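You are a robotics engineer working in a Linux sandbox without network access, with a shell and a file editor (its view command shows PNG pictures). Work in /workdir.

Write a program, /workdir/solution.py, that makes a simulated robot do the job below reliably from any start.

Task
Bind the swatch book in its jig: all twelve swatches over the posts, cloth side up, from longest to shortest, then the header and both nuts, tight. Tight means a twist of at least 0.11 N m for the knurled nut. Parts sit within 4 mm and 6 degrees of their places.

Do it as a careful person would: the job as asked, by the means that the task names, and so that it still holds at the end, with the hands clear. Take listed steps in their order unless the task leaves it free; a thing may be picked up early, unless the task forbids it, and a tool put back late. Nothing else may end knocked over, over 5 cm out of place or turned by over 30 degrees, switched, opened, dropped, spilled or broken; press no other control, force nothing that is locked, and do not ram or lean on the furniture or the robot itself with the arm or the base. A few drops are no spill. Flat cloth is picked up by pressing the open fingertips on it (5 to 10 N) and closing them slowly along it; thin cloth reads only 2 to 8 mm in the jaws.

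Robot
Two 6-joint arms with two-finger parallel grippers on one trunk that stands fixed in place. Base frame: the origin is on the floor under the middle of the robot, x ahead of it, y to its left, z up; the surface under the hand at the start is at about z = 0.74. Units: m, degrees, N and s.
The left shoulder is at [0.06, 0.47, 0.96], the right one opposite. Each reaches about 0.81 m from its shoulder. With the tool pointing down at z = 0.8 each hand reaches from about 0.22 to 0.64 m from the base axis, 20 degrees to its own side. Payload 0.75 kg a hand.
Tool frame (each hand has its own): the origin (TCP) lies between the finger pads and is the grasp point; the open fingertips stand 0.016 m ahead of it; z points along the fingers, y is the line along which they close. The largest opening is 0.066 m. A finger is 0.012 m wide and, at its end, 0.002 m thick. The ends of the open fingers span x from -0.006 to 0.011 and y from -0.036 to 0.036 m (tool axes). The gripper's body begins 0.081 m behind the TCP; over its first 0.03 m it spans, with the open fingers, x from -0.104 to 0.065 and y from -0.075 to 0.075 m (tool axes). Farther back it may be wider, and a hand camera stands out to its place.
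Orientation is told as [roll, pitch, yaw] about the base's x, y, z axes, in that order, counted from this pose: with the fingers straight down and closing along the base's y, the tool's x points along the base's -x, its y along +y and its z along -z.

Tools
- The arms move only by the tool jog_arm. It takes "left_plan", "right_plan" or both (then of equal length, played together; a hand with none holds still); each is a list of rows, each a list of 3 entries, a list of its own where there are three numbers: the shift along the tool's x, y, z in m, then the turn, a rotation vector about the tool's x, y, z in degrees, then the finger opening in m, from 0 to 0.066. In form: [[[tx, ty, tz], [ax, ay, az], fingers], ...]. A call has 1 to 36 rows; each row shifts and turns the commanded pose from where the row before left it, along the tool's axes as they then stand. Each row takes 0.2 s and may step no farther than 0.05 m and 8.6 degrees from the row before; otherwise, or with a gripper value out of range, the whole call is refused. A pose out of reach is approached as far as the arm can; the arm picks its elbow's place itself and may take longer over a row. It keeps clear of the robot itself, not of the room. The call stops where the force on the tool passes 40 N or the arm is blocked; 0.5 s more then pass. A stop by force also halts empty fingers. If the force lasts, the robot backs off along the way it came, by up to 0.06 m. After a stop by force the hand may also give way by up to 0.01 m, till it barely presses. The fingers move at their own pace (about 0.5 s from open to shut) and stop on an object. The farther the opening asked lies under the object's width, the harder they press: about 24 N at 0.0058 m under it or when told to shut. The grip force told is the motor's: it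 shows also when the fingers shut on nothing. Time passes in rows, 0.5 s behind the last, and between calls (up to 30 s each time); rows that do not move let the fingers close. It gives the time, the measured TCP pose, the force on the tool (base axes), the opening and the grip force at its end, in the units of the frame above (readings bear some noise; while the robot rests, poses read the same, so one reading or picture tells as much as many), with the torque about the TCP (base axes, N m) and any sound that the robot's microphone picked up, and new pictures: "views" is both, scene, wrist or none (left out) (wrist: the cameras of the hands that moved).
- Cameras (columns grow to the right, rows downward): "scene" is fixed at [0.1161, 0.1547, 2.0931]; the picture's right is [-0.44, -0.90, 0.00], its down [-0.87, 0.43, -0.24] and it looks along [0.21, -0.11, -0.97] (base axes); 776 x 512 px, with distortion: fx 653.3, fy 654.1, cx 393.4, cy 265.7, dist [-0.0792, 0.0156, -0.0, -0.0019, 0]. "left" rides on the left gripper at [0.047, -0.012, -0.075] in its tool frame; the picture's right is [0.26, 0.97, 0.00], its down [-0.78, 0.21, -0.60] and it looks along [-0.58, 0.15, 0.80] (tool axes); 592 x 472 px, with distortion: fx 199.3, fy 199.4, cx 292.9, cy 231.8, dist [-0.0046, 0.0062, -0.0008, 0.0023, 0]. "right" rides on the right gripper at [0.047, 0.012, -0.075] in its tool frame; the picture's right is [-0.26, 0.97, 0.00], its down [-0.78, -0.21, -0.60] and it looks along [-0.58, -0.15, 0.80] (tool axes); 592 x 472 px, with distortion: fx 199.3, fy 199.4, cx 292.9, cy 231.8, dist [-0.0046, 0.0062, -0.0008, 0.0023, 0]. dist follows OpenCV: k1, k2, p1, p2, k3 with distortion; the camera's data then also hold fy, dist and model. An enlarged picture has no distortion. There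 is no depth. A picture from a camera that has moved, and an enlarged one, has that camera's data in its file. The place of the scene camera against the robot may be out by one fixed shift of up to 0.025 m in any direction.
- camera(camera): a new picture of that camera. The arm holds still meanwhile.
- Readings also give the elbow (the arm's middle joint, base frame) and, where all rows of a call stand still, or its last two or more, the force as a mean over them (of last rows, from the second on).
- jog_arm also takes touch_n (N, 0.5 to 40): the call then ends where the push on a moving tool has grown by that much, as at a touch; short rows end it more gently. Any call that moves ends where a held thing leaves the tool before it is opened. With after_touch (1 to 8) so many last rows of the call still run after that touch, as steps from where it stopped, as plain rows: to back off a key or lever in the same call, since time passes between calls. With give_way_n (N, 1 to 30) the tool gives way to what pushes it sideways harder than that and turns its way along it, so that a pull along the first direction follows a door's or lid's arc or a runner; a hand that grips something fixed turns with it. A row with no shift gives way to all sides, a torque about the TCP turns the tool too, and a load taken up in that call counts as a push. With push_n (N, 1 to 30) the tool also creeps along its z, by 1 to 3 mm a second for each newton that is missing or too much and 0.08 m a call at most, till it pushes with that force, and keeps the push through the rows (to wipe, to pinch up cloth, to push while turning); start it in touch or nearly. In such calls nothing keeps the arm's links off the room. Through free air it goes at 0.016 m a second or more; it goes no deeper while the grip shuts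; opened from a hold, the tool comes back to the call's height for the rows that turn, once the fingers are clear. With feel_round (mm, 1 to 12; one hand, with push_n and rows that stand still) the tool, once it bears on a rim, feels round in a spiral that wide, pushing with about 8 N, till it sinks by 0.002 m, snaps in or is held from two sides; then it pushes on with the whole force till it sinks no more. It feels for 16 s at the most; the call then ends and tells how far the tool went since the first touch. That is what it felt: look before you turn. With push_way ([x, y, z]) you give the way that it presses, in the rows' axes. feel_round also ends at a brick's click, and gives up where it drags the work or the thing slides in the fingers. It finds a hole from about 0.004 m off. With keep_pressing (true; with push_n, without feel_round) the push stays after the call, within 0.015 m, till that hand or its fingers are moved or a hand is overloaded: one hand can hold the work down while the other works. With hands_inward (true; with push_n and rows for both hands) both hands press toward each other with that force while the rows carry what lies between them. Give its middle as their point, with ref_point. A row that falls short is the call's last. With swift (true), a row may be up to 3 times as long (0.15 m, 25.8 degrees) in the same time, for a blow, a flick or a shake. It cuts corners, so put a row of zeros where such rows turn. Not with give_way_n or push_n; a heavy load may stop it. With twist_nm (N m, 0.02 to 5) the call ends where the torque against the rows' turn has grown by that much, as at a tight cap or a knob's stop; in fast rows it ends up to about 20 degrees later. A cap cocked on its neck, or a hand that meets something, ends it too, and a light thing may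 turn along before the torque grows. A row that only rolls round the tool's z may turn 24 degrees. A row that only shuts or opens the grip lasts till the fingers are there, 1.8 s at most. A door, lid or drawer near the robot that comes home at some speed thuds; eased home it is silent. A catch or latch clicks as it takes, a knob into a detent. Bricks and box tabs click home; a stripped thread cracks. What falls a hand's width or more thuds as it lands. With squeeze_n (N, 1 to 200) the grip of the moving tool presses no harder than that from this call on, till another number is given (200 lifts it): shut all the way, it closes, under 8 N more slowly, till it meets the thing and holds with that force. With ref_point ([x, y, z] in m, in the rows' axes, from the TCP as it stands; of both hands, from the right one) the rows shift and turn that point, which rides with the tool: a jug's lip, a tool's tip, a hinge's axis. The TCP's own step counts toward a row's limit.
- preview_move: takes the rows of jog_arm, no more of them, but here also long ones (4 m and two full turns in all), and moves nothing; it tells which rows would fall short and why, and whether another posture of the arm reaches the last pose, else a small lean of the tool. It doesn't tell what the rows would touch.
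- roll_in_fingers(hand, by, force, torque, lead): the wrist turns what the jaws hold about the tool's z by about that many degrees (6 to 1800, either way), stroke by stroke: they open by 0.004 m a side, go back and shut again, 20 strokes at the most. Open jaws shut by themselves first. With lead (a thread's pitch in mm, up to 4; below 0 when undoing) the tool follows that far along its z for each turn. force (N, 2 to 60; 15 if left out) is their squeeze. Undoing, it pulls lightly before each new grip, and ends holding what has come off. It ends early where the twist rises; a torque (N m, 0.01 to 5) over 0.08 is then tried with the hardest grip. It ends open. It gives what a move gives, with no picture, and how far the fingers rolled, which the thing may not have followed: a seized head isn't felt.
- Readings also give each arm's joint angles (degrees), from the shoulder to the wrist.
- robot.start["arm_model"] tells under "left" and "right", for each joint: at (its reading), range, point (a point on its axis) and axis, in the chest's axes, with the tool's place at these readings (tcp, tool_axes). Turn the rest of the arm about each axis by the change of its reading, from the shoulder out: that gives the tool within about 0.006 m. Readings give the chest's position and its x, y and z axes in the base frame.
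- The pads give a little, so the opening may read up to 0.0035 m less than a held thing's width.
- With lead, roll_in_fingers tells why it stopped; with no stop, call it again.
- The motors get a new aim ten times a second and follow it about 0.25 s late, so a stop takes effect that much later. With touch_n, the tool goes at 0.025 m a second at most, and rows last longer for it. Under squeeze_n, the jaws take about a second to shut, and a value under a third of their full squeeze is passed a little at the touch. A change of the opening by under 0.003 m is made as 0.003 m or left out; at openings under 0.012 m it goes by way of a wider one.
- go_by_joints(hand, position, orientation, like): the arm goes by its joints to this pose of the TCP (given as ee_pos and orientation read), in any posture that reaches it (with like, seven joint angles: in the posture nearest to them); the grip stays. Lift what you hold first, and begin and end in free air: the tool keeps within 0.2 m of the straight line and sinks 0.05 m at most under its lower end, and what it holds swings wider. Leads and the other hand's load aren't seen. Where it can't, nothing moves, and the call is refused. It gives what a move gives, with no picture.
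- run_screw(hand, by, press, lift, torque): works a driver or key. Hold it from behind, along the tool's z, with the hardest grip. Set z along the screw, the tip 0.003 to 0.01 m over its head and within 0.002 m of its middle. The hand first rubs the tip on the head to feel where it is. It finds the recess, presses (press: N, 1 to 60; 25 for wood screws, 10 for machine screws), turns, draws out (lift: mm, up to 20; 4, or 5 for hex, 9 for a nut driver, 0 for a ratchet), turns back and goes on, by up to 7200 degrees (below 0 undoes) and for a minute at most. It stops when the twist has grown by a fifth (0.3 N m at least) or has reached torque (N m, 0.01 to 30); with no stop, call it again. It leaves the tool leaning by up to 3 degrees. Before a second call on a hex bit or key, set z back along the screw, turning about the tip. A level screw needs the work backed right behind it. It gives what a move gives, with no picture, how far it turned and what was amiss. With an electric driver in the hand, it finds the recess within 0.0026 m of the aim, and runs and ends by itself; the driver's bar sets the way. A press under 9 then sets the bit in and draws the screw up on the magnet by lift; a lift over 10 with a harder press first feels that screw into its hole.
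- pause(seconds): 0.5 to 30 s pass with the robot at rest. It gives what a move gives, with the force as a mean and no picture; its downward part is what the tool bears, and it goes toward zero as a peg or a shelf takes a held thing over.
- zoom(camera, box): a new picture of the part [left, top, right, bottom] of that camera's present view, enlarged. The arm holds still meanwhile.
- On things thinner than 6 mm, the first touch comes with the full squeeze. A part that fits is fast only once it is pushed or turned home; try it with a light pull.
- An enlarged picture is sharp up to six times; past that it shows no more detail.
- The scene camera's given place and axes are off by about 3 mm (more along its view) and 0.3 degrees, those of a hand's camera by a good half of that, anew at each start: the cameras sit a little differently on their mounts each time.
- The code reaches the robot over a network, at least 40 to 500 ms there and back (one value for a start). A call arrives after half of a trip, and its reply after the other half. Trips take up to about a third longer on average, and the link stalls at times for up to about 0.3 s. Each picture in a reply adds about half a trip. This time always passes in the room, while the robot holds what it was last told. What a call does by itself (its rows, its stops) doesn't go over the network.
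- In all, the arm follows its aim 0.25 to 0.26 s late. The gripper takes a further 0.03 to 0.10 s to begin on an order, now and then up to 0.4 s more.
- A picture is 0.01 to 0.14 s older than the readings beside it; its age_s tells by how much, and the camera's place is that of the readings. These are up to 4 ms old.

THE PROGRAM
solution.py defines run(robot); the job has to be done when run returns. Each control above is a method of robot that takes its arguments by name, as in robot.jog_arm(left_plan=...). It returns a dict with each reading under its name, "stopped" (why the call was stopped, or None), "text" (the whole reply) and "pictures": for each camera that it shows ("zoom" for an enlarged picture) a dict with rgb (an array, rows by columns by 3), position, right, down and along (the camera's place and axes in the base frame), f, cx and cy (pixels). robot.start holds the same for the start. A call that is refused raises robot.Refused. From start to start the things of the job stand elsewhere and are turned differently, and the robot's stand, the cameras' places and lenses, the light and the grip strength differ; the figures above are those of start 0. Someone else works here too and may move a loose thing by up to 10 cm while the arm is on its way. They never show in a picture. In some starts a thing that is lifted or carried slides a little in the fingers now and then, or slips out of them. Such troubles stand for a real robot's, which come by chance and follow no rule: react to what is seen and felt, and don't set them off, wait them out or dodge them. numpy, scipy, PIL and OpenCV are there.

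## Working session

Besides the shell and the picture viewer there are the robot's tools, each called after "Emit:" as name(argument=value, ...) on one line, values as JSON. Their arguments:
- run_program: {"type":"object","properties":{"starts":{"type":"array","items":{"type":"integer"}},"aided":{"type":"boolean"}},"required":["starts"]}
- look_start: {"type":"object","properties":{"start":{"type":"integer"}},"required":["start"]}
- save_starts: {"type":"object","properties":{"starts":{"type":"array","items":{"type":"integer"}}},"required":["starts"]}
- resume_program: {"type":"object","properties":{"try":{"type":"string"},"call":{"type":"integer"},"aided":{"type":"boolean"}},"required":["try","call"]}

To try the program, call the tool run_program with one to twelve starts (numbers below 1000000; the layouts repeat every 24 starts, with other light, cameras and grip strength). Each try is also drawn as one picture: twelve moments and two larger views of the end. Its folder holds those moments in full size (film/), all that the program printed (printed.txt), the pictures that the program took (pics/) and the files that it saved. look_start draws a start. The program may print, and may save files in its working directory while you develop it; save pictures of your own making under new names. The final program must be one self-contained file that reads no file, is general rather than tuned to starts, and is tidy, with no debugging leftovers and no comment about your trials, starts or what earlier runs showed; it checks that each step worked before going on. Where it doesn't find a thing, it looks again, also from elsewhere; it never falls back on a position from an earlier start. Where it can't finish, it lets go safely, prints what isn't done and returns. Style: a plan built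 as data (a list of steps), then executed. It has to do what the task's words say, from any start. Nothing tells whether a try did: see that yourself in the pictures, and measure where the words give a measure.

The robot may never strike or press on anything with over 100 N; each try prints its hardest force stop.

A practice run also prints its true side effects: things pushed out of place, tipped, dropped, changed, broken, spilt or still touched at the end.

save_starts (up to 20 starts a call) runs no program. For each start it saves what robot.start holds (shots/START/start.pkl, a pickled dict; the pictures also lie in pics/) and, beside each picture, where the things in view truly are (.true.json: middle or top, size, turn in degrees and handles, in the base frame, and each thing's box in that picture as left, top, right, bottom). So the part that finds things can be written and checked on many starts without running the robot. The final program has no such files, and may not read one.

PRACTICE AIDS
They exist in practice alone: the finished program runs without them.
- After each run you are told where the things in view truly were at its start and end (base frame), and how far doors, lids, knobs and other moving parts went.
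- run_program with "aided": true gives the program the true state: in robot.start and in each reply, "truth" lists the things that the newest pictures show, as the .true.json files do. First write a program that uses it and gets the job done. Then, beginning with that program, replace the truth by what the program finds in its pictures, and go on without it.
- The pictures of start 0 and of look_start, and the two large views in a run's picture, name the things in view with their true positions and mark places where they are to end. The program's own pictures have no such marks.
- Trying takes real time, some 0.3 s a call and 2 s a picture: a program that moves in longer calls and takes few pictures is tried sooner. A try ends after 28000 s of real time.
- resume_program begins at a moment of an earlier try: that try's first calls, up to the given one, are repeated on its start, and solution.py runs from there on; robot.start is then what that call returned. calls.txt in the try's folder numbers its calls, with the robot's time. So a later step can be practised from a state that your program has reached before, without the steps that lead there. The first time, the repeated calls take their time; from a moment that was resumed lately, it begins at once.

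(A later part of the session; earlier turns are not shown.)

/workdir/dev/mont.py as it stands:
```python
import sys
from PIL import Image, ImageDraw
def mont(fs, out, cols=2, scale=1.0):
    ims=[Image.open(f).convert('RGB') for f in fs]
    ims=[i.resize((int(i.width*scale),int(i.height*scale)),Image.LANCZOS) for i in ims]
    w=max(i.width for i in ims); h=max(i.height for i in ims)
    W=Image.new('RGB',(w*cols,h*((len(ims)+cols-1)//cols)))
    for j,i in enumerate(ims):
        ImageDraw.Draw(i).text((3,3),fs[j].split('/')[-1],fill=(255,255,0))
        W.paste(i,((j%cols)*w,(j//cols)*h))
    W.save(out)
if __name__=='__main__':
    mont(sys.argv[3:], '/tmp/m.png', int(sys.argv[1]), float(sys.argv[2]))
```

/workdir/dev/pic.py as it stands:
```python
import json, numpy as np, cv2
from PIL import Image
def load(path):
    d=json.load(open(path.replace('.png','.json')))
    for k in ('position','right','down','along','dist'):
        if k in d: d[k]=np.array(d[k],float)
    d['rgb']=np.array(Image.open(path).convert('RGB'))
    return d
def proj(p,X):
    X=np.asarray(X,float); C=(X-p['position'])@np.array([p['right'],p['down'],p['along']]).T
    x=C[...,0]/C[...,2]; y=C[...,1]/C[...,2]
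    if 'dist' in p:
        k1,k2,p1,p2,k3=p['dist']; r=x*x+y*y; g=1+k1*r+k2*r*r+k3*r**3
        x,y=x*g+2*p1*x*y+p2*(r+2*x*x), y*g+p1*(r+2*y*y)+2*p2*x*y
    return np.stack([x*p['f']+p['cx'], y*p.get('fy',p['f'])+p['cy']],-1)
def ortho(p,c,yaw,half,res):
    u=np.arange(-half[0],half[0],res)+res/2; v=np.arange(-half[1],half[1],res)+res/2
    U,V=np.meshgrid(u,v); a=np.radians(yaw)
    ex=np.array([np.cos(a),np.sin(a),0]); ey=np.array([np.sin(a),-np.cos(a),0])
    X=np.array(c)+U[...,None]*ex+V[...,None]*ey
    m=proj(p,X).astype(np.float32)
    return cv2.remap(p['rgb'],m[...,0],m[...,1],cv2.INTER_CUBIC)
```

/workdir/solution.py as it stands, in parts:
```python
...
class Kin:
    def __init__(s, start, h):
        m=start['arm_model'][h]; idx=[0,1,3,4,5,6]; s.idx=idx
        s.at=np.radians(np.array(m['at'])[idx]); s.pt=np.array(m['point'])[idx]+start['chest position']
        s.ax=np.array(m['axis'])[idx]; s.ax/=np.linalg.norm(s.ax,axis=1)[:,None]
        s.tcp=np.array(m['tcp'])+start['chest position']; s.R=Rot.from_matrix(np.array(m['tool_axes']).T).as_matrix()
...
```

View /tmp/m.png

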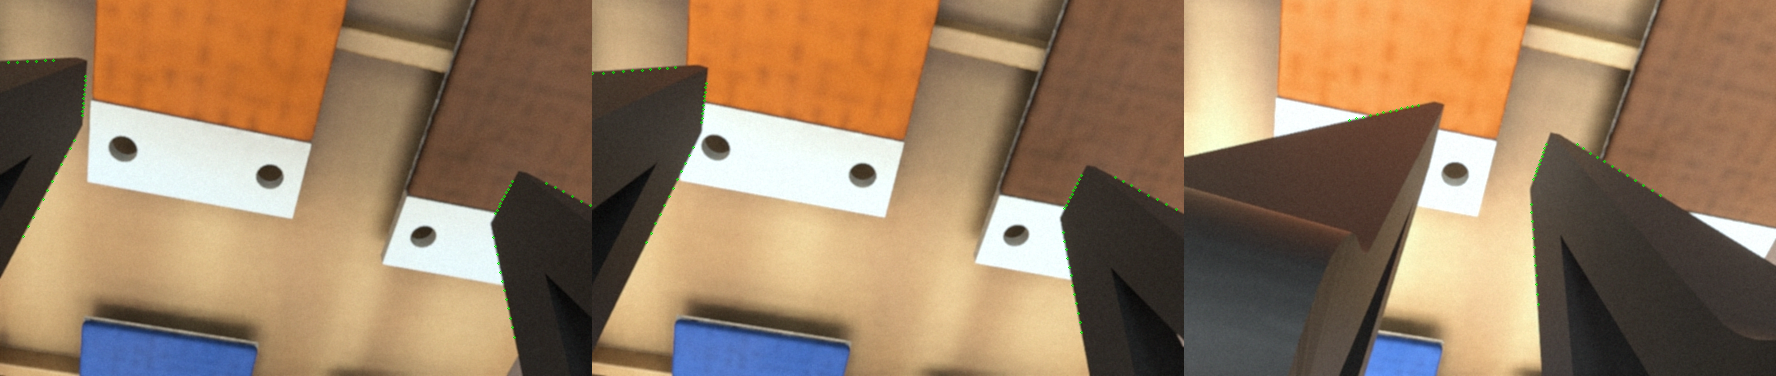

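```bash
mkdir -p /workdir/src; cd /workdir; cat > src/a_geometry.py <<'EOF'
"""Binds the swatch book: twelve swatches over the posts, longest first, then header and nuts.

Lengths are in metres and angles in radians, except where the robot's interface asks for degrees.
A pose is a 4 x 4 matrix. A flat part's frame lies on its top face midway between its holes, with
x toward the holed end; a nut's frame lies on its top; a hand's frame lies between its fingertips.
"""
from dataclasses import dataclass, field

import cv2
import numpy as np
from scipy import ndimage
from scipy.spatial.transform import Rotation

DEG = np.pi / 180
UP = np.array([0.0, 0.0, 1.0])
TABLE = 0.74
RIBS = 0.754

WIDTH = 0.058                 # of swatches and header
HEAD = 0.012                  # from the holes to the end of the part
HOLE_Y = 0.020
SWATCH_LENGTHS = [0.172 - 0.010 * i for i in range(12)]
SWATCH_THICK, SWATCH_HOLE = 0.005, 0.00365
HEADER_LENGTH, HEADER_THICK, HEADER_HOLE = 0.042, 0.010, 0.004
NUT_RADIUS, NUT_HEIGHT = 0.00825, 0.016
OPEN = 0.066


class Trouble(Exception):
    """A step did not work out."""


# ---------------------------------------------------------------- poses

inv = np.linalg.inv


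def unit(v):
    v = np.asarray(v, float)
    return v / np.maximum(np.linalg.norm(v, axis=-1, keepdims=True), 1e-12)


def turn(rotvec):
    return cv2.Rodrigues(np.array(rotvec, float))[0]


def turn_of(R):
    return Rotation.from_matrix(R[:3, :3]).as_rotvec()


def frame(R=None, p=(0, 0, 0)):
    T = np.eye(4)
    T[:3, 3] = p
    if R is not None:
        T[:3, :3] = R
    return T


def shift(x=0.0, y=0.0, z=0.0):
    return frame(None, (x, y, z))


def level(x, y, z, yaw=0.0):
    return frame(turn((0, 0, yaw)), (x, y, z))


def apply(T, points):
    return np.asarray(points, float) @ T[:3, :3].T + T[:3, 3]


def nudge(T, d):
    return T @ frame(turn(d[3:6]), d[:3])


def gap(A, B):
    """Shift and turn from pose A to pose B, in A's axes."""
    D = inv(A) @ B
    return np.r_[D[:3, 3], turn_of(D)]


def heading(T):
    return np.arctan2(-T[0, 1], T[1, 1])


def tilt(T):
    return np.arccos(np.clip(T[2, 2], -1, 1))


def levelled(T):
    return level(*T[:3, 3], heading(T))


def wrap(angle):
    return (angle + np.pi) % (2 * np.pi) - np.pi


DOWN = np.diag([-1.0, 1.0, -1.0])


def pointing(lean, yaw=0.0):
    """Hand turn: fingers down, then pointed forward by lean, then turned about the vertical."""
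    return frame(turn((0, 0, yaw)) @ turn((0, -lean, 0)) @ DOWN)


EOF
cat > src/b_view.py <<'EOF'
# ---------------------------------------------------------------- pictures and model fitting

class View:
    """A picture with its camera."""

    def __init__(self, picture):
        self.img = picture["rgb"].astype(np.float32)
        self.height, self.width = self.img.shape[:2]
        self.focal = np.array([picture["f"], picture.get("fy", picture["f"])])
        self.centre = np.array([picture["cx"], picture["cy"]])
        self.dist = np.array(picture.get("dist", np.zeros(5)), float)
        axes = np.array([picture["right"], picture["down"], picture["along"]]).T
        self.T = frame(Rotation.from_matrix(axes).as_matrix(), picture["position"])
        self.covered = np.zeros((self.height, self.width), np.uint8)

    def pixels(self, local):
        depth = np.maximum(local[..., 2], 1e-3)
        x, y = local[..., 0] / depth, local[..., 1] / depth
        k1, k2, p1, p2, k3 = self.dist
        r = np.minimum(x * x + y * y, 5)
        g = 1 + k1 * r + k2 * r * r + k3 * r ** 3
        bent = [x * g + 2 * p1 * x * y + p2 * (r + 2 * x * x), y * g + p1 * (r + 2 * y * y) + 2 * p2 * x * y]
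        return np.stack(bent, -1) * self.focal + self.centre

    def project(self, points, T=np.eye(4)):
        return self.pixels(apply(inv(self.T) @ T, points))

    def scale(self, point):
        """Pixels to the metre at a point."""
        return self.focal[0] / max(apply(inv(self.T), point)[2], 1e-3)

    def shows(self, uv, margin=2):
        u, v = uv[..., 0], uv[..., 1]
        inside = (u > margin) & (u < self.width - 1 - margin) & (v > margin) & (v < self.height - 1 - margin)
        rows, cols = np.clip(v, 0, self.height - 1).astype(int), np.clip(u, 0, self.width - 1).astype(int)
        return inside & (self.covered[rows, cols] == 0)

    def sample(self, uv, img=None):
        img = self.img if img is None else img
        grid = np.asarray(uv, np.float32).reshape(len(uv), -1, 2)
        values = cv2.remap(img, grid[..., 0], grid[..., 1], cv2.INTER_LINEAR, borderMode=cv2.BORDER_REPLICATE)
        return values.reshape(np.shape(uv)[:-1] + img.shape[2:])

    def cover(self, points, T=np.eye(4), margin=0.0):
        """Marks the outline of a convex body as hiding what is behind it."""
        hull = cv2.convexHull(np.clip(self.project(points, T), -9000, 9000).round().astype(np.int32))
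        cv2.fillConvexPoly(self.covered, hull, 1)
        if margin >= 1:
            cv2.polylines(self.covered, [hull], True, 1, int(2 * margin))

    def patch(self, T, xs, ys, img=None):
        """The picture on a grid in a pose's xy plane, where it is seen, and the grid's points."""
        grid = np.stack(list(np.meshgrid(xs, ys, indexing="ij")) + [np.zeros((len(xs), len(ys)))], -1)
        local = apply(inv(self.T) @ T, grid)
        uv = self.pixels(local)
        return self.sample(uv, img), self.shows(uv) & (local[..., 2] > 0.02), apply(T, grid)

    def colour(self, T, xs, ys):
        values, seen, _ = self.patch(T, xs, ys)
        return np.median(values[seen], axis=0) if seen.sum() >= 3 else None

    def likeness(self, colour):
        return -np.linalg.norm(self.img - np.float32(colour), axis=2) / np.float32(np.sqrt(3))


def line(a, b, outward, count):
    """Edge samples, one to a row: place, tangent, outward direction."""
    a, b = np.array(a, float), np.array(b, float)
    along = (np.arange(count)[:, None] + 0.5) / count
    return np.c_[a + along * (b - a), np.tile(unit(b - a), (count, 1)), np.tile(outward, (count, 1))]


def arc(centre, radius, count, outward=1, start=0.0, span=2 * np.pi):
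    angle = start + (np.arange(count) + 0.5) * span / count
    ray = np.c_[np.cos(angle), np.sin(angle), np.zeros(count)]
    return np.c_[np.array(centre) + radius * ray, np.cross(UP, ray), outward * ray]


def find_edges(view, edges, local, reach, channel):
    """Looks across each edge sample for a fall of the channel (for any step, if it has colours)."""
    uv = view.pixels(apply(local, edges[:, :3]))
    along = unit(view.pixels(apply(local, edges[:, :3] + 1e-4 * edges[:, 3:6])) - uv)
    normal = np.c_[-along[:, 1], along[:, 0]]
    outward = view.pixels(apply(local, edges[:, :3] + 1e-4 * edges[:, 6:9])) - uv
    normal *= np.where((outward * normal).sum(1) < 0, -1, 1)[:, None]
    steps = np.arange(-reach - 2, reach + 2.01, 0.5)
    across = uv[:, None] + steps[None, :, None] * normal[:, None]
    profile = sum(view.sample(across + k * along[:, None], channel) for k in (-1.5, 0, 1.5)) / 3
    fall = profile[:, :-2] - profile[:, 2:]
    fall = (fall[:, :-2] + 2 * fall[:, 1:-1] + fall[:, 2:]) / 4
    if fall.ndim == 3:
        fall = np.linalg.norm(fall, axis=2) / np.sqrt(3)
    steps = steps[2:-2]
    peak = np.argmax((fall * np.exp(-0.5 * (steps / reach) ** 2))[:, 1:-1], axis=1) + 1
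    a, b, c = (fall[np.arange(len(peak)), peak + k] for k in (-1, 0, 1))
    offset = steps[peak] + 0.5 * np.clip(0.5 * (a - c) / np.minimum(a - 2 * b + c, -1e-6), -1, 1)
    found = uv + offset[:, None] * normal
    seen = view.shows(uv) & view.shows(found)
    return found, normal, seen, np.clip((b - 1.5) / 5, 0, 1)


@dataclass
class Fit:
    T: np.ndarray
    seen: np.ndarray          # for each group of edges, the share that the picture shows
    support: np.ndarray       # and the share of those that lie on an edge of the picture
    weight: np.ndarray        # inverse covariance of the pose, in its own axes


def fit_pose(view, groups, start, doubt, search, prior=None):
    """Moves a model till its edges lie on those of the picture.

    groups(pose) lists (edges, channel, roughness); doubt is that of the prior pose along and about
    its axes; search is how far from the start the edges are looked for.
    """
    to_camera = inv(view.T)
    local = to_camera @ start
    anchor = local if prior is None else to_camera @ prior
    firmness = 1 / np.array(doubt, float) ** 2
    scale = view.scale(start[:3, 3])
    first = max(search * scale, 3.0)
    for reach in np.geomspace(first, max(2.0, 0.0005 * scale), 6):
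        sets = groups(view.T @ local)
        edges = np.vstack([e for e, _, _ in sets])
        parts = [find_edges(view, e, local, reach, channel) for e, channel, _ in sets]
        found, normal, seen, clear = (np.concatenate(column) for column in zip(*parts))
        noise = np.concatenate([np.full(len(e), np.hypot(0.4, rough * scale)) for e, _, rough in sets])
        for _ in range(3):
            def misses(pose):
                return ((view.pixels(apply(pose, edges[:, :3])) - found) * normal).sum(1)
            miss = misses(local)
            slope = np.array([(misses(nudge(local, 1e-5 * d)) - miss) / 1e-5 for d in np.eye(6)]).T
            trust = seen * clear / (1 + (miss / np.hypot(reach / 4, noise)) ** 2) ** 2 / noise ** 2
            weight = slope.T @ (trust[:, None] * slope)
            pull = slope.T @ (trust * miss) + firmness * gap(anchor, local)
            local = nudge(local, -np.linalg.solve(weight + np.diag(firmness), pull))
    good = seen & (clear > 0.3) & (abs(misses(local)) < 2 * noise + 0.3)
    cuts = np.cumsum([len(e) for e, _, _ in sets])[:-1]
    shown = np.array([s.mean() for s in np.split(seen, cuts)])
    support = np.array([g.mean() for g in np.split(good, cuts)]) / np.maximum(shown, 1e-6)
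    return Fit(view.T @ local, shown, support, weight)


EOF
cat > src/c_arm.py <<'EOF'
# ---------------------------------------------------------------- an arm

JOINTS = [0, 1, 3, 4, 5, 6]
FINGERTIPS = shift(0.0025, 0, 0.016)          # in the frame of the robot's TCP
TIP_HALF = 0.0049
STRETCH = 0.594                               # farthest use of shoulder to wrist
CALIBRATION_DOUBT = np.r_[np.array([0.7, 1, 1, 3, 3, 3]) * DEG,      # joint offsets
                          [0.02, 0.02, 0.01], [0.4 * DEG] * 3,       # base
                          [0.001, 0.001, 0.002], [0.2 * DEG] * 3,    # hand
                          [1.5 * DEG] * 5]                           # sag for each metre of lever
FRICTION = np.array([0.15, 0.85, 0.45, 0.1, 0.22, 0.13]) * DEG      # half the band in which a joint sticks


def finger_edges(opening):
    edges = []
    for side in (-1, 1):
        near, far = np.array([TIP_HALF, side * opening / 2, 0]), np.array([-TIP_HALF, side * opening / 2, 0])
        inner, outer = np.array([-0.38, side * 0.11, -1]), np.array([0.19, side * 0.47, -1])
        back = near + (0, side * 0.00247, 0)
        edges += [line(near + 0.15 * (far - near), near + 0.85 * (far - near), (0, -side, 0), 10),
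                  line(far + 0.002 * inner, far + 0.02 * inner, (0, -side, 0), 12),
                  line(back + 0.002 * outer, back + 0.02 * outer, (1, 0, 0), 12)]
    return np.vstack(edges)


def finger_corners(opening, side):
    y = opening / 2
    corners = [(TIP_HALF, y, 0), (-TIP_HALF, y, 0), (TIP_HALF, y + 0.0025, 0),
               (-0.028, y + 0.0066, -0.06), (0.0163, y + 0.031, -0.06), (0.027, y + 0.0066, -0.06)]
    return np.array(corners) * (1, side, 1)


class Arm:
    """One arm: where its fingertips truly are, and how to get them somewhere in spite of friction."""

    def __init__(self, robot, name):
        self.robot, self.name = robot, name
        self.side = 1 if name == "left" else -1
        model, chest = robot.start["arm_model"][name], np.array(robot.start["chest position"])
        self.zero = np.array(model["at"])[JOINTS] * DEG
        self.limits = np.array(model["range"])[JOINTS] * DEG
        self.points = np.array(model["point"])[JOINTS] + chest
        self.axes = unit(np.array(model["axis"])[JOINTS])
        self.home = frame(Rotation.from_matrix(np.array(model["tool_axes"]).T).as_matrix(), model["tcp"] + chest)
        self.wrist = apply(inv(self.home @ FINGERTIPS), self.points[4])
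        self.errors = np.zeros(len(CALIBRATION_DOUBT))
        self.lens = View(robot.start["pictures"][name])
        self.told_mount = inv(self.home @ FINGERTIPS) @ self.lens.T
        self.mount = self.told_mount
        self.opening = OPEN
        self.read(robot.start)
        self.command = self.tcp
        self.way = np.zeros(6)
        self.lead = np.c_[np.array([0, -1.0, 0.3, 0, -0.3, 0]) * DEG, FRICTION]
        self.lead_doubt = np.array([np.diag([f, 0.3 * f]) ** 2 for f in FRICTION])

    # ---- kinematics

    def chain(self, q):
        """The TCP as the motors would tell it, and its Jacobian."""
        R, p, axes, points = np.eye(3), np.zeros(3), [], []
        for axis, point, angle in zip(self.axes, self.points, q - self.zero):
            axes.append(R @ axis)
            points.append(R @ point + p)
            R = R @ turn(axis * angle)
            p = points[-1] - R @ point
        T = frame(R, p) @ self.home
        return T, np.c_[np.cross(axes, T[:3, 3] - points), axes].T

    def hand(self, q, errors=None):
        """The true pose of the fingertips at these joint readings."""
        e = self.errors if errors is None else errors
        lever = self.chain(q)[1][2]
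        sag = [0, e[18] * lever[1] + e[19] * lever[2], e[20] * lever[2], e[21] * lever[3], e[22] * lever[4], 0]
        base = nudge(shift(*self.points[1]), e[6:12]) @ shift(*-self.points[1])
        return nudge(base @ self.chain(q + e[:6] + sag)[0] @ FINGERTIPS, e[12:18])

    def joints_for_tcp(self, T, q):
        for _ in range(30):
            here, J = self.chain(q)
            miss = np.r_[T[:3, 3] - here[:3, 3], turn_of(T @ inv(here))]
            if abs(miss).max() < 2e-6:
                return q
            step = np.linalg.solve(J.T @ J + 1e-7 * np.eye(6), J.T @ miss)
            q = q + step * min(1.0, 0.3 / abs(step).max())
        raise Trouble("a pose is out of reach")

    def joints_for(self, T, q):
        for _ in range(3):
            q = self.joints_for_tcp(T @ inv(self.hand(q)) @ self.chain(q)[0], q)
        return q

    def outstretch(self, T):
        """The line from the shoulder to the wrist for a pose of the hand."""
        return apply(T, self.wrist) - self.points[1] - self.errors[6:9]

    def allowed(self, q):
        margin = np.array([3, 3, 22, 3, 3, 4]) * DEG
        return bool(np.all((q > self.limits[:, 0] + margin) & (q < self.limits[:, 1] - margin)) and q[4] > 8 * DEG)

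    def posture(self, T):
        """Joint readings that put the hand there, elbow up; None if there are none."""
        span = self.outstretch(T)
        if np.linalg.norm(span) > STRETCH or np.hypot(*span[:2]) < 0.15:
            return None
        azimuth = np.arctan2(span[1], span[0])
        q = np.array([-self.side * azimuth, 20 * DEG, 90 * DEG, 0, 60 * DEG, -self.side * wrap(azimuth - heading(T))])
        try:
            q = self.joints_for(T, q)
        except Trouble:
            return None
        q[5] = wrap(q[5])
        return q if self.allowed(q) else None

    def pulled_in(self, T, spare=0.002):
        """The pose, drawn toward the shoulder as far as the reach demands."""
        span = self.outstretch(T)
        excess = np.hypot(*span[:2]) - np.sqrt((STRETCH - spare) ** 2 - span[2] ** 2)
        return shift(*(-max(excess, 0) * unit(span[:2]))) @ T

    # ---- readings

    def read(self, reply):
        self.reply = reply
        R = Rotation.from_euler("xyz", reply[self.name + "_orientation"], degrees=True).as_matrix() @ DOWN
        self.tcp = frame(R, reply[self.name + "_ee_pos"])
        self.width = reply[self.name + "_gripper_width"]
        q = np.array(reply[self.name + "_joint angles"])[JOINTS] * DEG
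        here, J = self.chain(q)
        weigh = np.diag([1e4] * 3 + [1e3] * 3) ** 2
        miss = np.r_[self.tcp[:3, 3] - here[:3, 3], turn_of(self.tcp @ inv(here))]
        self.q = q + np.linalg.solve(J.T @ weigh @ J + 1e6 * np.eye(6), J.T @ weigh @ miss)

    @property
    def pose(self):
        return self.hand(self.q) @ inv(self.chain(self.q)[0]) @ self.tcp

    def look(self, points=None, T=np.eye(4)):
        """A picture from the hand's camera; enlarged around the points, if any are given."""
        if points is None:
            view = View(self.robot.camera(camera=self.name)["pictures"][self.name])
        else:
            self.lens.T = self.pose @ self.mount
            view = enlarged(self.robot, self.name, self.lens, apply(T, points))
        told = view.T @ inv(self.told_mount) @ inv(FINGERTIPS)
        view.hand = self.hand(self.q) @ inv(self.chain(self.q)[0]) @ told
        view.T = view.hand @ self.mount
        for side in (-1, 1):
            view.cover(finger_corners(self.width, side), view.hand, margin=2 + view.focal[0] / 200)
        return view

    # ---- motion

    def swing_to(self, T):
        """A free move by the joints, which also makes the commanded pose known."""
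        q = self.posture(T)
        if q is None:
            raise Trouble("a pose is out of reach")
        goal = self.chain(q + self.lead[:, 0])[0]
        angles = Rotation.from_matrix(goal[:3, :3] @ DOWN).as_euler("xyz", degrees=True)
        self.read(self.robot.go_by_joints(hand=self.name, position=goal[:3, 3].tolist(), orientation=angles.tolist(),
                                          like=np.insert(q / DEG, 2, 0).tolist()))
        self.command, self.way = goal, np.zeros(6)

    def leg(self, A, B, q, step):
        """Joint readings, a row apart, that take the hand from A to B with the wrist on a straight line."""
        start, end = apply(A, self.wrist), apply(B, self.wrist)
        yaw = wrap(heading(B) - heading(A))
        for spin in (yaw, yaw - np.sign(yaw) * 2 * np.pi):
            rest = turn_of(inv(A) @ level(0, 0, 0, -spin) @ B)
            count = int(np.ceil(max(np.linalg.norm(B[:3, 3] - A[:3, 3]) / step, np.linalg.norm(end - start) / step,
                                    np.hypot(spin, np.linalg.norm(rest)) / min(7 * DEG, step * 6), 1)))
            path = [q]
            for t in np.arange(1, count + 1) / count:
                R = turn((0, 0, t * spin)) @ A[:3, :3] @ turn(t * rest)
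                path.append(self.joints_for(frame(R, start + t * (end - start) - R @ self.wrist), path[-1]))
            if all(self.allowed(p) for p in path[-1:]) and max(abs(p[5]) for p in path) < self.limits[5, 1]:
                return path[1:]
        raise Trouble("the joints do not allow a move")

    def move(self, *poses, step=0.03, free=True):
        """Takes the hand through the poses; free says that nothing should hold it back."""
        path, last = [], self.pose
        for T in poses:
            path += self.leg(last, T, path[-1] if path else self.q, step)
            last = T
        self.follow(path, free)

    def follow(self, path, free=True):
        """Plays joint readings as rows, each led by the lag that friction and sag will cause."""
        before, aims = self.q, []
        stuck_at = self.q.copy()
        for q in path:
            moving = abs(q - stuck_at) > 0.25 * FRICTION
            self.way = np.where(moving, np.sign(q - stuck_at), self.way if aims else 0)
            stuck_at = np.where(moving, q, stuck_at)
            aims.append(q + self.lead[:, 0] + self.way * self.lead[:, 1])
        self.play([self.chain(q)[0] for q in aims])
        if free:
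            self.learn(aims[-1] - self.q, self.q - before)

    def learn(self, lag, travel):
        """Updates, for each joint, the middle and the half width of the band by which it lags."""
        for j in range(6):
            self.lead_doubt[j][0, 0] += (0.1 * FRICTION[j]) ** 2 + min(0.02 * abs(travel[1:5]).max(), FRICTION[j]) ** 2
            expected = self.lead[j, 0] + self.way[j] * self.lead[j, 1]
            if self.way[j] * travel[j] < 0.1 * DEG and self.way[j] * (lag[j] - expected) <= 0 \
                    and abs(lag[j] - self.lead[j, 0]) <= self.lead[j, 1]:
                continue
            sense = np.array([1, self.way[j] or np.sign(lag[j] - self.lead[j, 0])])
            spread = self.lead_doubt[j] @ sense
            gain = spread / (sense @ spread + (0.17 * DEG if j else 0.07 * DEG) ** 2)
            self.lead[j] += gain * (lag[j] - sense @ self.lead[j])
            self.lead[j, 1] = np.clip(self.lead[j, 1], 0.3 * FRICTION[j], 1.8 * FRICTION[j])
            self.lead_doubt[j] -= np.outer(gain, spread)

    def play(self, commands, **options):
        rows = []
        for T in commands:
            d = gap(self.command, T)
            count = int(max(np.linalg.norm(d[:3]) / 0.048, np.linalg.norm(d[3:]) / (8.4 * DEG))) + 1
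            for k in range(count):
                d = gap(self.command, T) / (count - k)
                rows.append([d[:3].tolist(), (d[3:] / DEG).tolist(), self.opening])
                self.command = nudge(self.command, d)
        for first in range(0, len(rows), 36):
            self.read(self.robot.jog_arm(**{self.name + "_plan": rows[first:first + 36]}, **options))
            if self.reply["stopped"] or "out of reach" in self.reply["text"]:
                self.command = self.tcp
                raise Trouble("the arm was stopped: %s" % (self.reply["stopped"] or "out of reach"))

    def grip(self, opening, **options):
        self.opening = opening
        self.play([self.command], **options)

    def settle(self, T, point=(0, 0, 0), across=0.001, height=0.002, tries=5):
        """Brings a point that rides with the hand to its place at this pose; returns what is left."""
        for attempt in range(tries + 1):
            miss = apply(self.pose, point) - apply(T, point)
            askew = abs(wrap(heading(self.pose) - heading(T))) * HOLE_Y
            if attempt == tries or (np.hypot(*miss[:2]) + askew < across and abs(miss[2]) < height):
                return miss
            self.move(T, step=0.01)


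def enlarged(robot, camera, whole, points):
    """An enlarged picture of the part of a camera's view that holds the points."""
    uv = whole.project(points)
    size = np.array([whole.width, whole.height], float)
    low, high = np.clip(uv.min(0), 0, size), np.clip(uv.max(0), 0, size)
    half = size / 2 * np.clip(((high - low) / size).max(), 1 / 6, 0.98)
    middle = np.clip((low + high) / 2, half, size - half)
    box = [int(v) for v in np.r_[middle - half, middle + half]]
    return View(robot.zoom(camera=camera, box=box)["pictures"]["zoom"])


EOF
cat > dev/dbg.py <<'EOF'
# ---- development only
import pickle, traceback
np.set_printoptions(precision=4, suppress=True, linewidth=200)
LOG = []
class Spy:
    def __init__(s, robot):
        s._r = robot; s.start = robot.start; s.Refused = robot.Refused; s.n = 0; s.pics = 0
    def __getattr__(s, name):
        def call(**k):
            r = getattr(s._r, name)(**k); s.n += 1
            LOG.append((s.n, name, k, {a: (b if a != 'pictures' else {c: {x: y for x, y in p.items() if x != 'rgb'} for c, p in b.items()}) for a, b in r.items()}))
            if r.get('truth'): s.truth = r['truth']
            return r
        return call
def dump():
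    pickle.dump(LOG, open('log.pkl', 'wb'))
def mm(v): return np.round(np.array(v) * 1000, 1)
def show(T): return '%s yaw %.1f tilt %s' % (mm(T[:3, 3]), heading(T) / DEG, np.round(T[:2, 2] / DEG, 1))
EOF
cat > dev/build.sh <<'EOF'
#!/bin/bash
# usage: build.sh [test file]  -> solution.py
cd /workdir; cat src/*.py > solution.py
if [ -n "$1" ]; then cat dev/dbg.py "$1" >> solution.py; fi
cat src/*.py > dev/sol.py
python3 -m py_compile solution.py
EOF
chmod +x dev/build.sh
cat > dev/t_survey.py <<'EOF'
def run(robot):
    robot = Spy(robot)
    arms = [Arm(robot, n) for n in ('left', 'right')]
    try:
        for a in arms:
            T = shift(0.02, a.side * 0.22, 0.92) @ pointing(0, -a.side * 90 * DEG)
            print(a.posture(T) / DEG)
            a.swing_to(T); print(show(a.pose), a.q / DEG)
        whole = View(robot.camera(camera='scene')['pictures']['scene'])
        for x in (0.32, 0.62):
            for y in (-0.27, 0.07, 0.41):
                enlarged(robot, 'scene', whole, np.array([[x + i * 0.19, y + j * 0.21, TABLE] for i in (-1, 1) for j in (-1, 1)]))
    finally:
        dump()
EOF
dev/build.sh dev/t_survey.py
```

```text
(no output)
```

Emit:
run_program(starts=[4,17], aided=true)

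```text
start 4: the program ran to its end; ended at 5 s after 9 calls; force stops 0; side effects: none; picture: runs/010_start4/film.png
truly, at the start (base frame, m): black swatch middle [0.334, -0.014, 0.756], turned -83.0 degrees; brown swatch middle [0.333, 0.451, 0.756], turned -87.0 degrees; red swatch middle [0.346, -0.101, 0.756], turned -83.0 degrees; orange swatch middle [0.337, 0.363, 0.756], turned -87.0 degrees; yellow swatch middle [0.357, -0.188, 0.756], turned -83.0 degrees; green swatch middle [0.342, 0.275, 0.756], turned -87.0 degrees; teal swatch middle [0.519, -0.078, 0.756], turned -83.0 degrees; blue swatch middle [0.512, 0.372, 0.756], turned -87.0 degrees; purple swatch middle [0.508, 0.009, 0.756], turned -83.0 degrees; pink swatch middle [0.531, -0.166, 0.756], turned -83.0 degrees; beige swatch middle [0.508, 0.46, 0.756], turned -87.0 degrees; white swatch middle [0.517, 0.284, 0.756], turned -87.0 degrees; book header middle [0.241, 0.098, 0.745], turned -47.0 degrees; knurled nut middle [0.607, -0.039, 0.748], turned -112.0 degrees; knurled nut middle [0.56, 0.098, 0.748], turned -177.0 degrees; ribbed board middle [0.432, -0.09, 0.747], turned -83.0 degrees
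truly, at the end (base frame, m): black swatch middle [0.334, -0.014, 0.756], turned -83.0 degrees; brown swatch middle [0.333, 0.451, 0.756], turned -87.0 degrees; red swatch middle [0.346, -0.101, 0.756], turned -83.0 degrees; orange swatch middle [0.337, 0.363, 0.756], turned -87.0 degrees; yellow swatch middle [0.357, -0.188, 0.756], turned -83.0 degrees; green swatch middle [0.342, 0.275, 0.756], turned -87.0 degrees; teal swatch middle [0.519, -0.078, 0.756], turned -83.0 degrees; blue swatch middle [0.512, 0.372, 0.756], turned -87.0 degrees; purple swatch middle [0.508, 0.009, 0.756], turned -83.0 degrees; pink swatch middle [0.531, -0.166, 0.756], turned -83.0 degrees; beige swatch middle [0.508, 0.46, 0.756], turned -87.0 degrees; white swatch middle [0.517, 0.284, 0.756], turned -87.0 degrees; book header middle [0.241, 0.098, 0.745], turned -47.0 degrees; knurled nut middle [0.607, -0.039, 0.748], turned -112.0 degrees; knurled nut middle [0.56, 0.098, 0.748], turned -177.0 degrees; swatch book back middle [0.402, 0.12, 0.791], turned -90.0 degrees
[ 98.9841 -14.014  129.6047   0.0034  64.4545   8.93  ]
[ 21.2 221.1 918.6] yaw -89.8 tilt [-0.   0.3] [ 98.713  -13.9144 129.8123   0.0636  64.4312   8.8663]
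[ 98.9812 -14.0112 129.588    0.0118  64.4602   8.9248]
[  21.7 -220.9  919.6] yaw 89.3 tilt [-0.  0.] [ 98.6559 -14.1752 129.8393  -0.0091  64.3755   9.3043]

start 17: the program ran to its end; ended at 5 s after 9 calls; force stops 0; side effects: none; picture: runs/010_start17/film.png
truly, at the start (base frame, m): black swatch middle [0.424, -0.063, 0.756], turned -72.0 degrees; brown swatch middle [0.401, 0.441, 0.756], turned -77.0 degrees; red swatch middle [0.451, -0.147, 0.756], turned -72.0 degrees; orange swatch middle [0.422, 0.355, 0.756], turned -77.0 degrees; yellow swatch middle [0.479, -0.231, 0.756], turned -72.0 degrees; green swatch middle [0.442, 0.269, 0.756], turned -77.0 degrees; teal swatch middle [0.617, -0.092, 0.756], turned -72.0 degrees; blue swatch middle [0.592, 0.395, 0.756], turned -77.0 degrees; purple swatch middle [0.59, -0.009, 0.756], turned -72.0 degrees; pink swatch middle [0.645, -0.176, 0.756], turned -72.0 degrees; beige swatch middle [0.572, 0.481, 0.756], turned -77.0 degrees; white swatch middle [0.612, 0.309, 0.756], turned -77.0 degrees; book header middle [0.657, 0.172, 0.745], turned -110.0 degrees; knurled nut middle [0.679, 0.091, 0.748], turned 4.0 degrees; knurled nut middle [0.58, 0.198, 0.748], turned -42.0 degrees; swatch book back middle [0.502, 0.12, 0.791], turned -90.0 degrees
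truly, at the end (base frame, m): black swatch middle [0.424, -0.063, 0.756], turned -72.0 degrees; brown swatch middle [0.401, 0.441, 0.756], turned -77.0 degrees; red swatch middle [0.451, -0.147, 0.756], turned -72.0 degrees; orange swatch middle [0.422, 0.355, 0.756], turned -77.0 degrees; yellow swatch middle [0.479, -0.231, 0.756], turned -72.0 degrees; green swatch middle [0.442, 0.269, 0.756], turned -77.0 degrees; teal swatch middle [0.617, -0.092, 0.756], turned -72.0 degrees; blue swatch middle [0.592, 0.395, 0.756], turned -77.0 degrees; purple swatch middle [0.59, -0.009, 0.756], turned -72.0 degrees; pink swatch middle [0.645, -0.176, 0.756], turned -72.0 degrees; beige swatch middle [0.572, 0.481, 0.756], turned -77.0 degrees; white swatch middle [0.612, 0.309, 0.756], turned -77.0 degrees; book header middle [0.657, 0.172, 0.745], turned -110.0 degrees; knurled nut middle [0.679, 0.091, 0.748], turned 4.0 degrees; knurled nut middle [0.58, 0.198, 0.748], turned -42.0 degrees
[ 99.0483 -14.0087 129.597    0.0068  64.4545   8.9927]
[ 21.3 221.3 919. ] yaw -89.8 tilt [-0.1  0.1] [ 98.7335 -14.1757 129.9674   0.1075  64.2987   8.8671]
[ 99.0556 -13.9895 129.5929   0.0104  64.437    9.0024]
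[  21.3 -220.3  919.3] yaw 89.5 tilt [-0.1 -0.2] [ 98.6829 -13.9164 129.6791   0.1411  64.4291   9.0366]
```

```bash
cd /workdir; python3 dev/mont.py 2 1 runs/010_start*/pics/00[1-9]_scene.png
```

```text
(no output)
```

View /tmp/m.png

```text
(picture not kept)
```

```bash
cd /workdir; ls src dev runs
tail -16 solution.py
```

```text
dev:
ba.py
build.sh
calfit.py
dbg.py
kin.py
lib0.py
mont.py
pic.py
sol.py
t_survey.py
vis.py

runs:
003_start1
004_start1
005_start1
006_start1
007_start0
007_start6
008_start0
009_start0
010_start17
010_start4

src:
a_geometry.py
b_view.py
c_arm.py
def mm(v): return np.round(np.array(v) * 1000, 1)
def show(T): return '%s yaw %.1f tilt %s' % (mm(T[:3, 3]), heading(T) / DEG, np.round(T[:2, 2] / DEG, 1))
def run(robot):
    robot = Spy(robot)
    arms = [Arm(robot, n) for n in ('left', 'right')]
    try:
        for a in arms:
            T = shift(0.02, a.side * 0.22, 0.92) @ pointing(0, -a.side * 90 * DEG)
            print(a.posture(T) / DEG)
            a.swing_to(T); print(show(a.pose), a.q / DEG)
        whole = View(robot.camera(camera='scene')['pictures']['scene'])
        for x in (0.32, 0.62):
            for y in (-0.27, 0.07, 0.41):
                enlarged(robot, 'scene', whole, np.array([[x + i * 0.19, y + j * 0.21, TABLE] for i in (-1, 1) for j in (-1, 1)]))
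    finally:
        dump()
```

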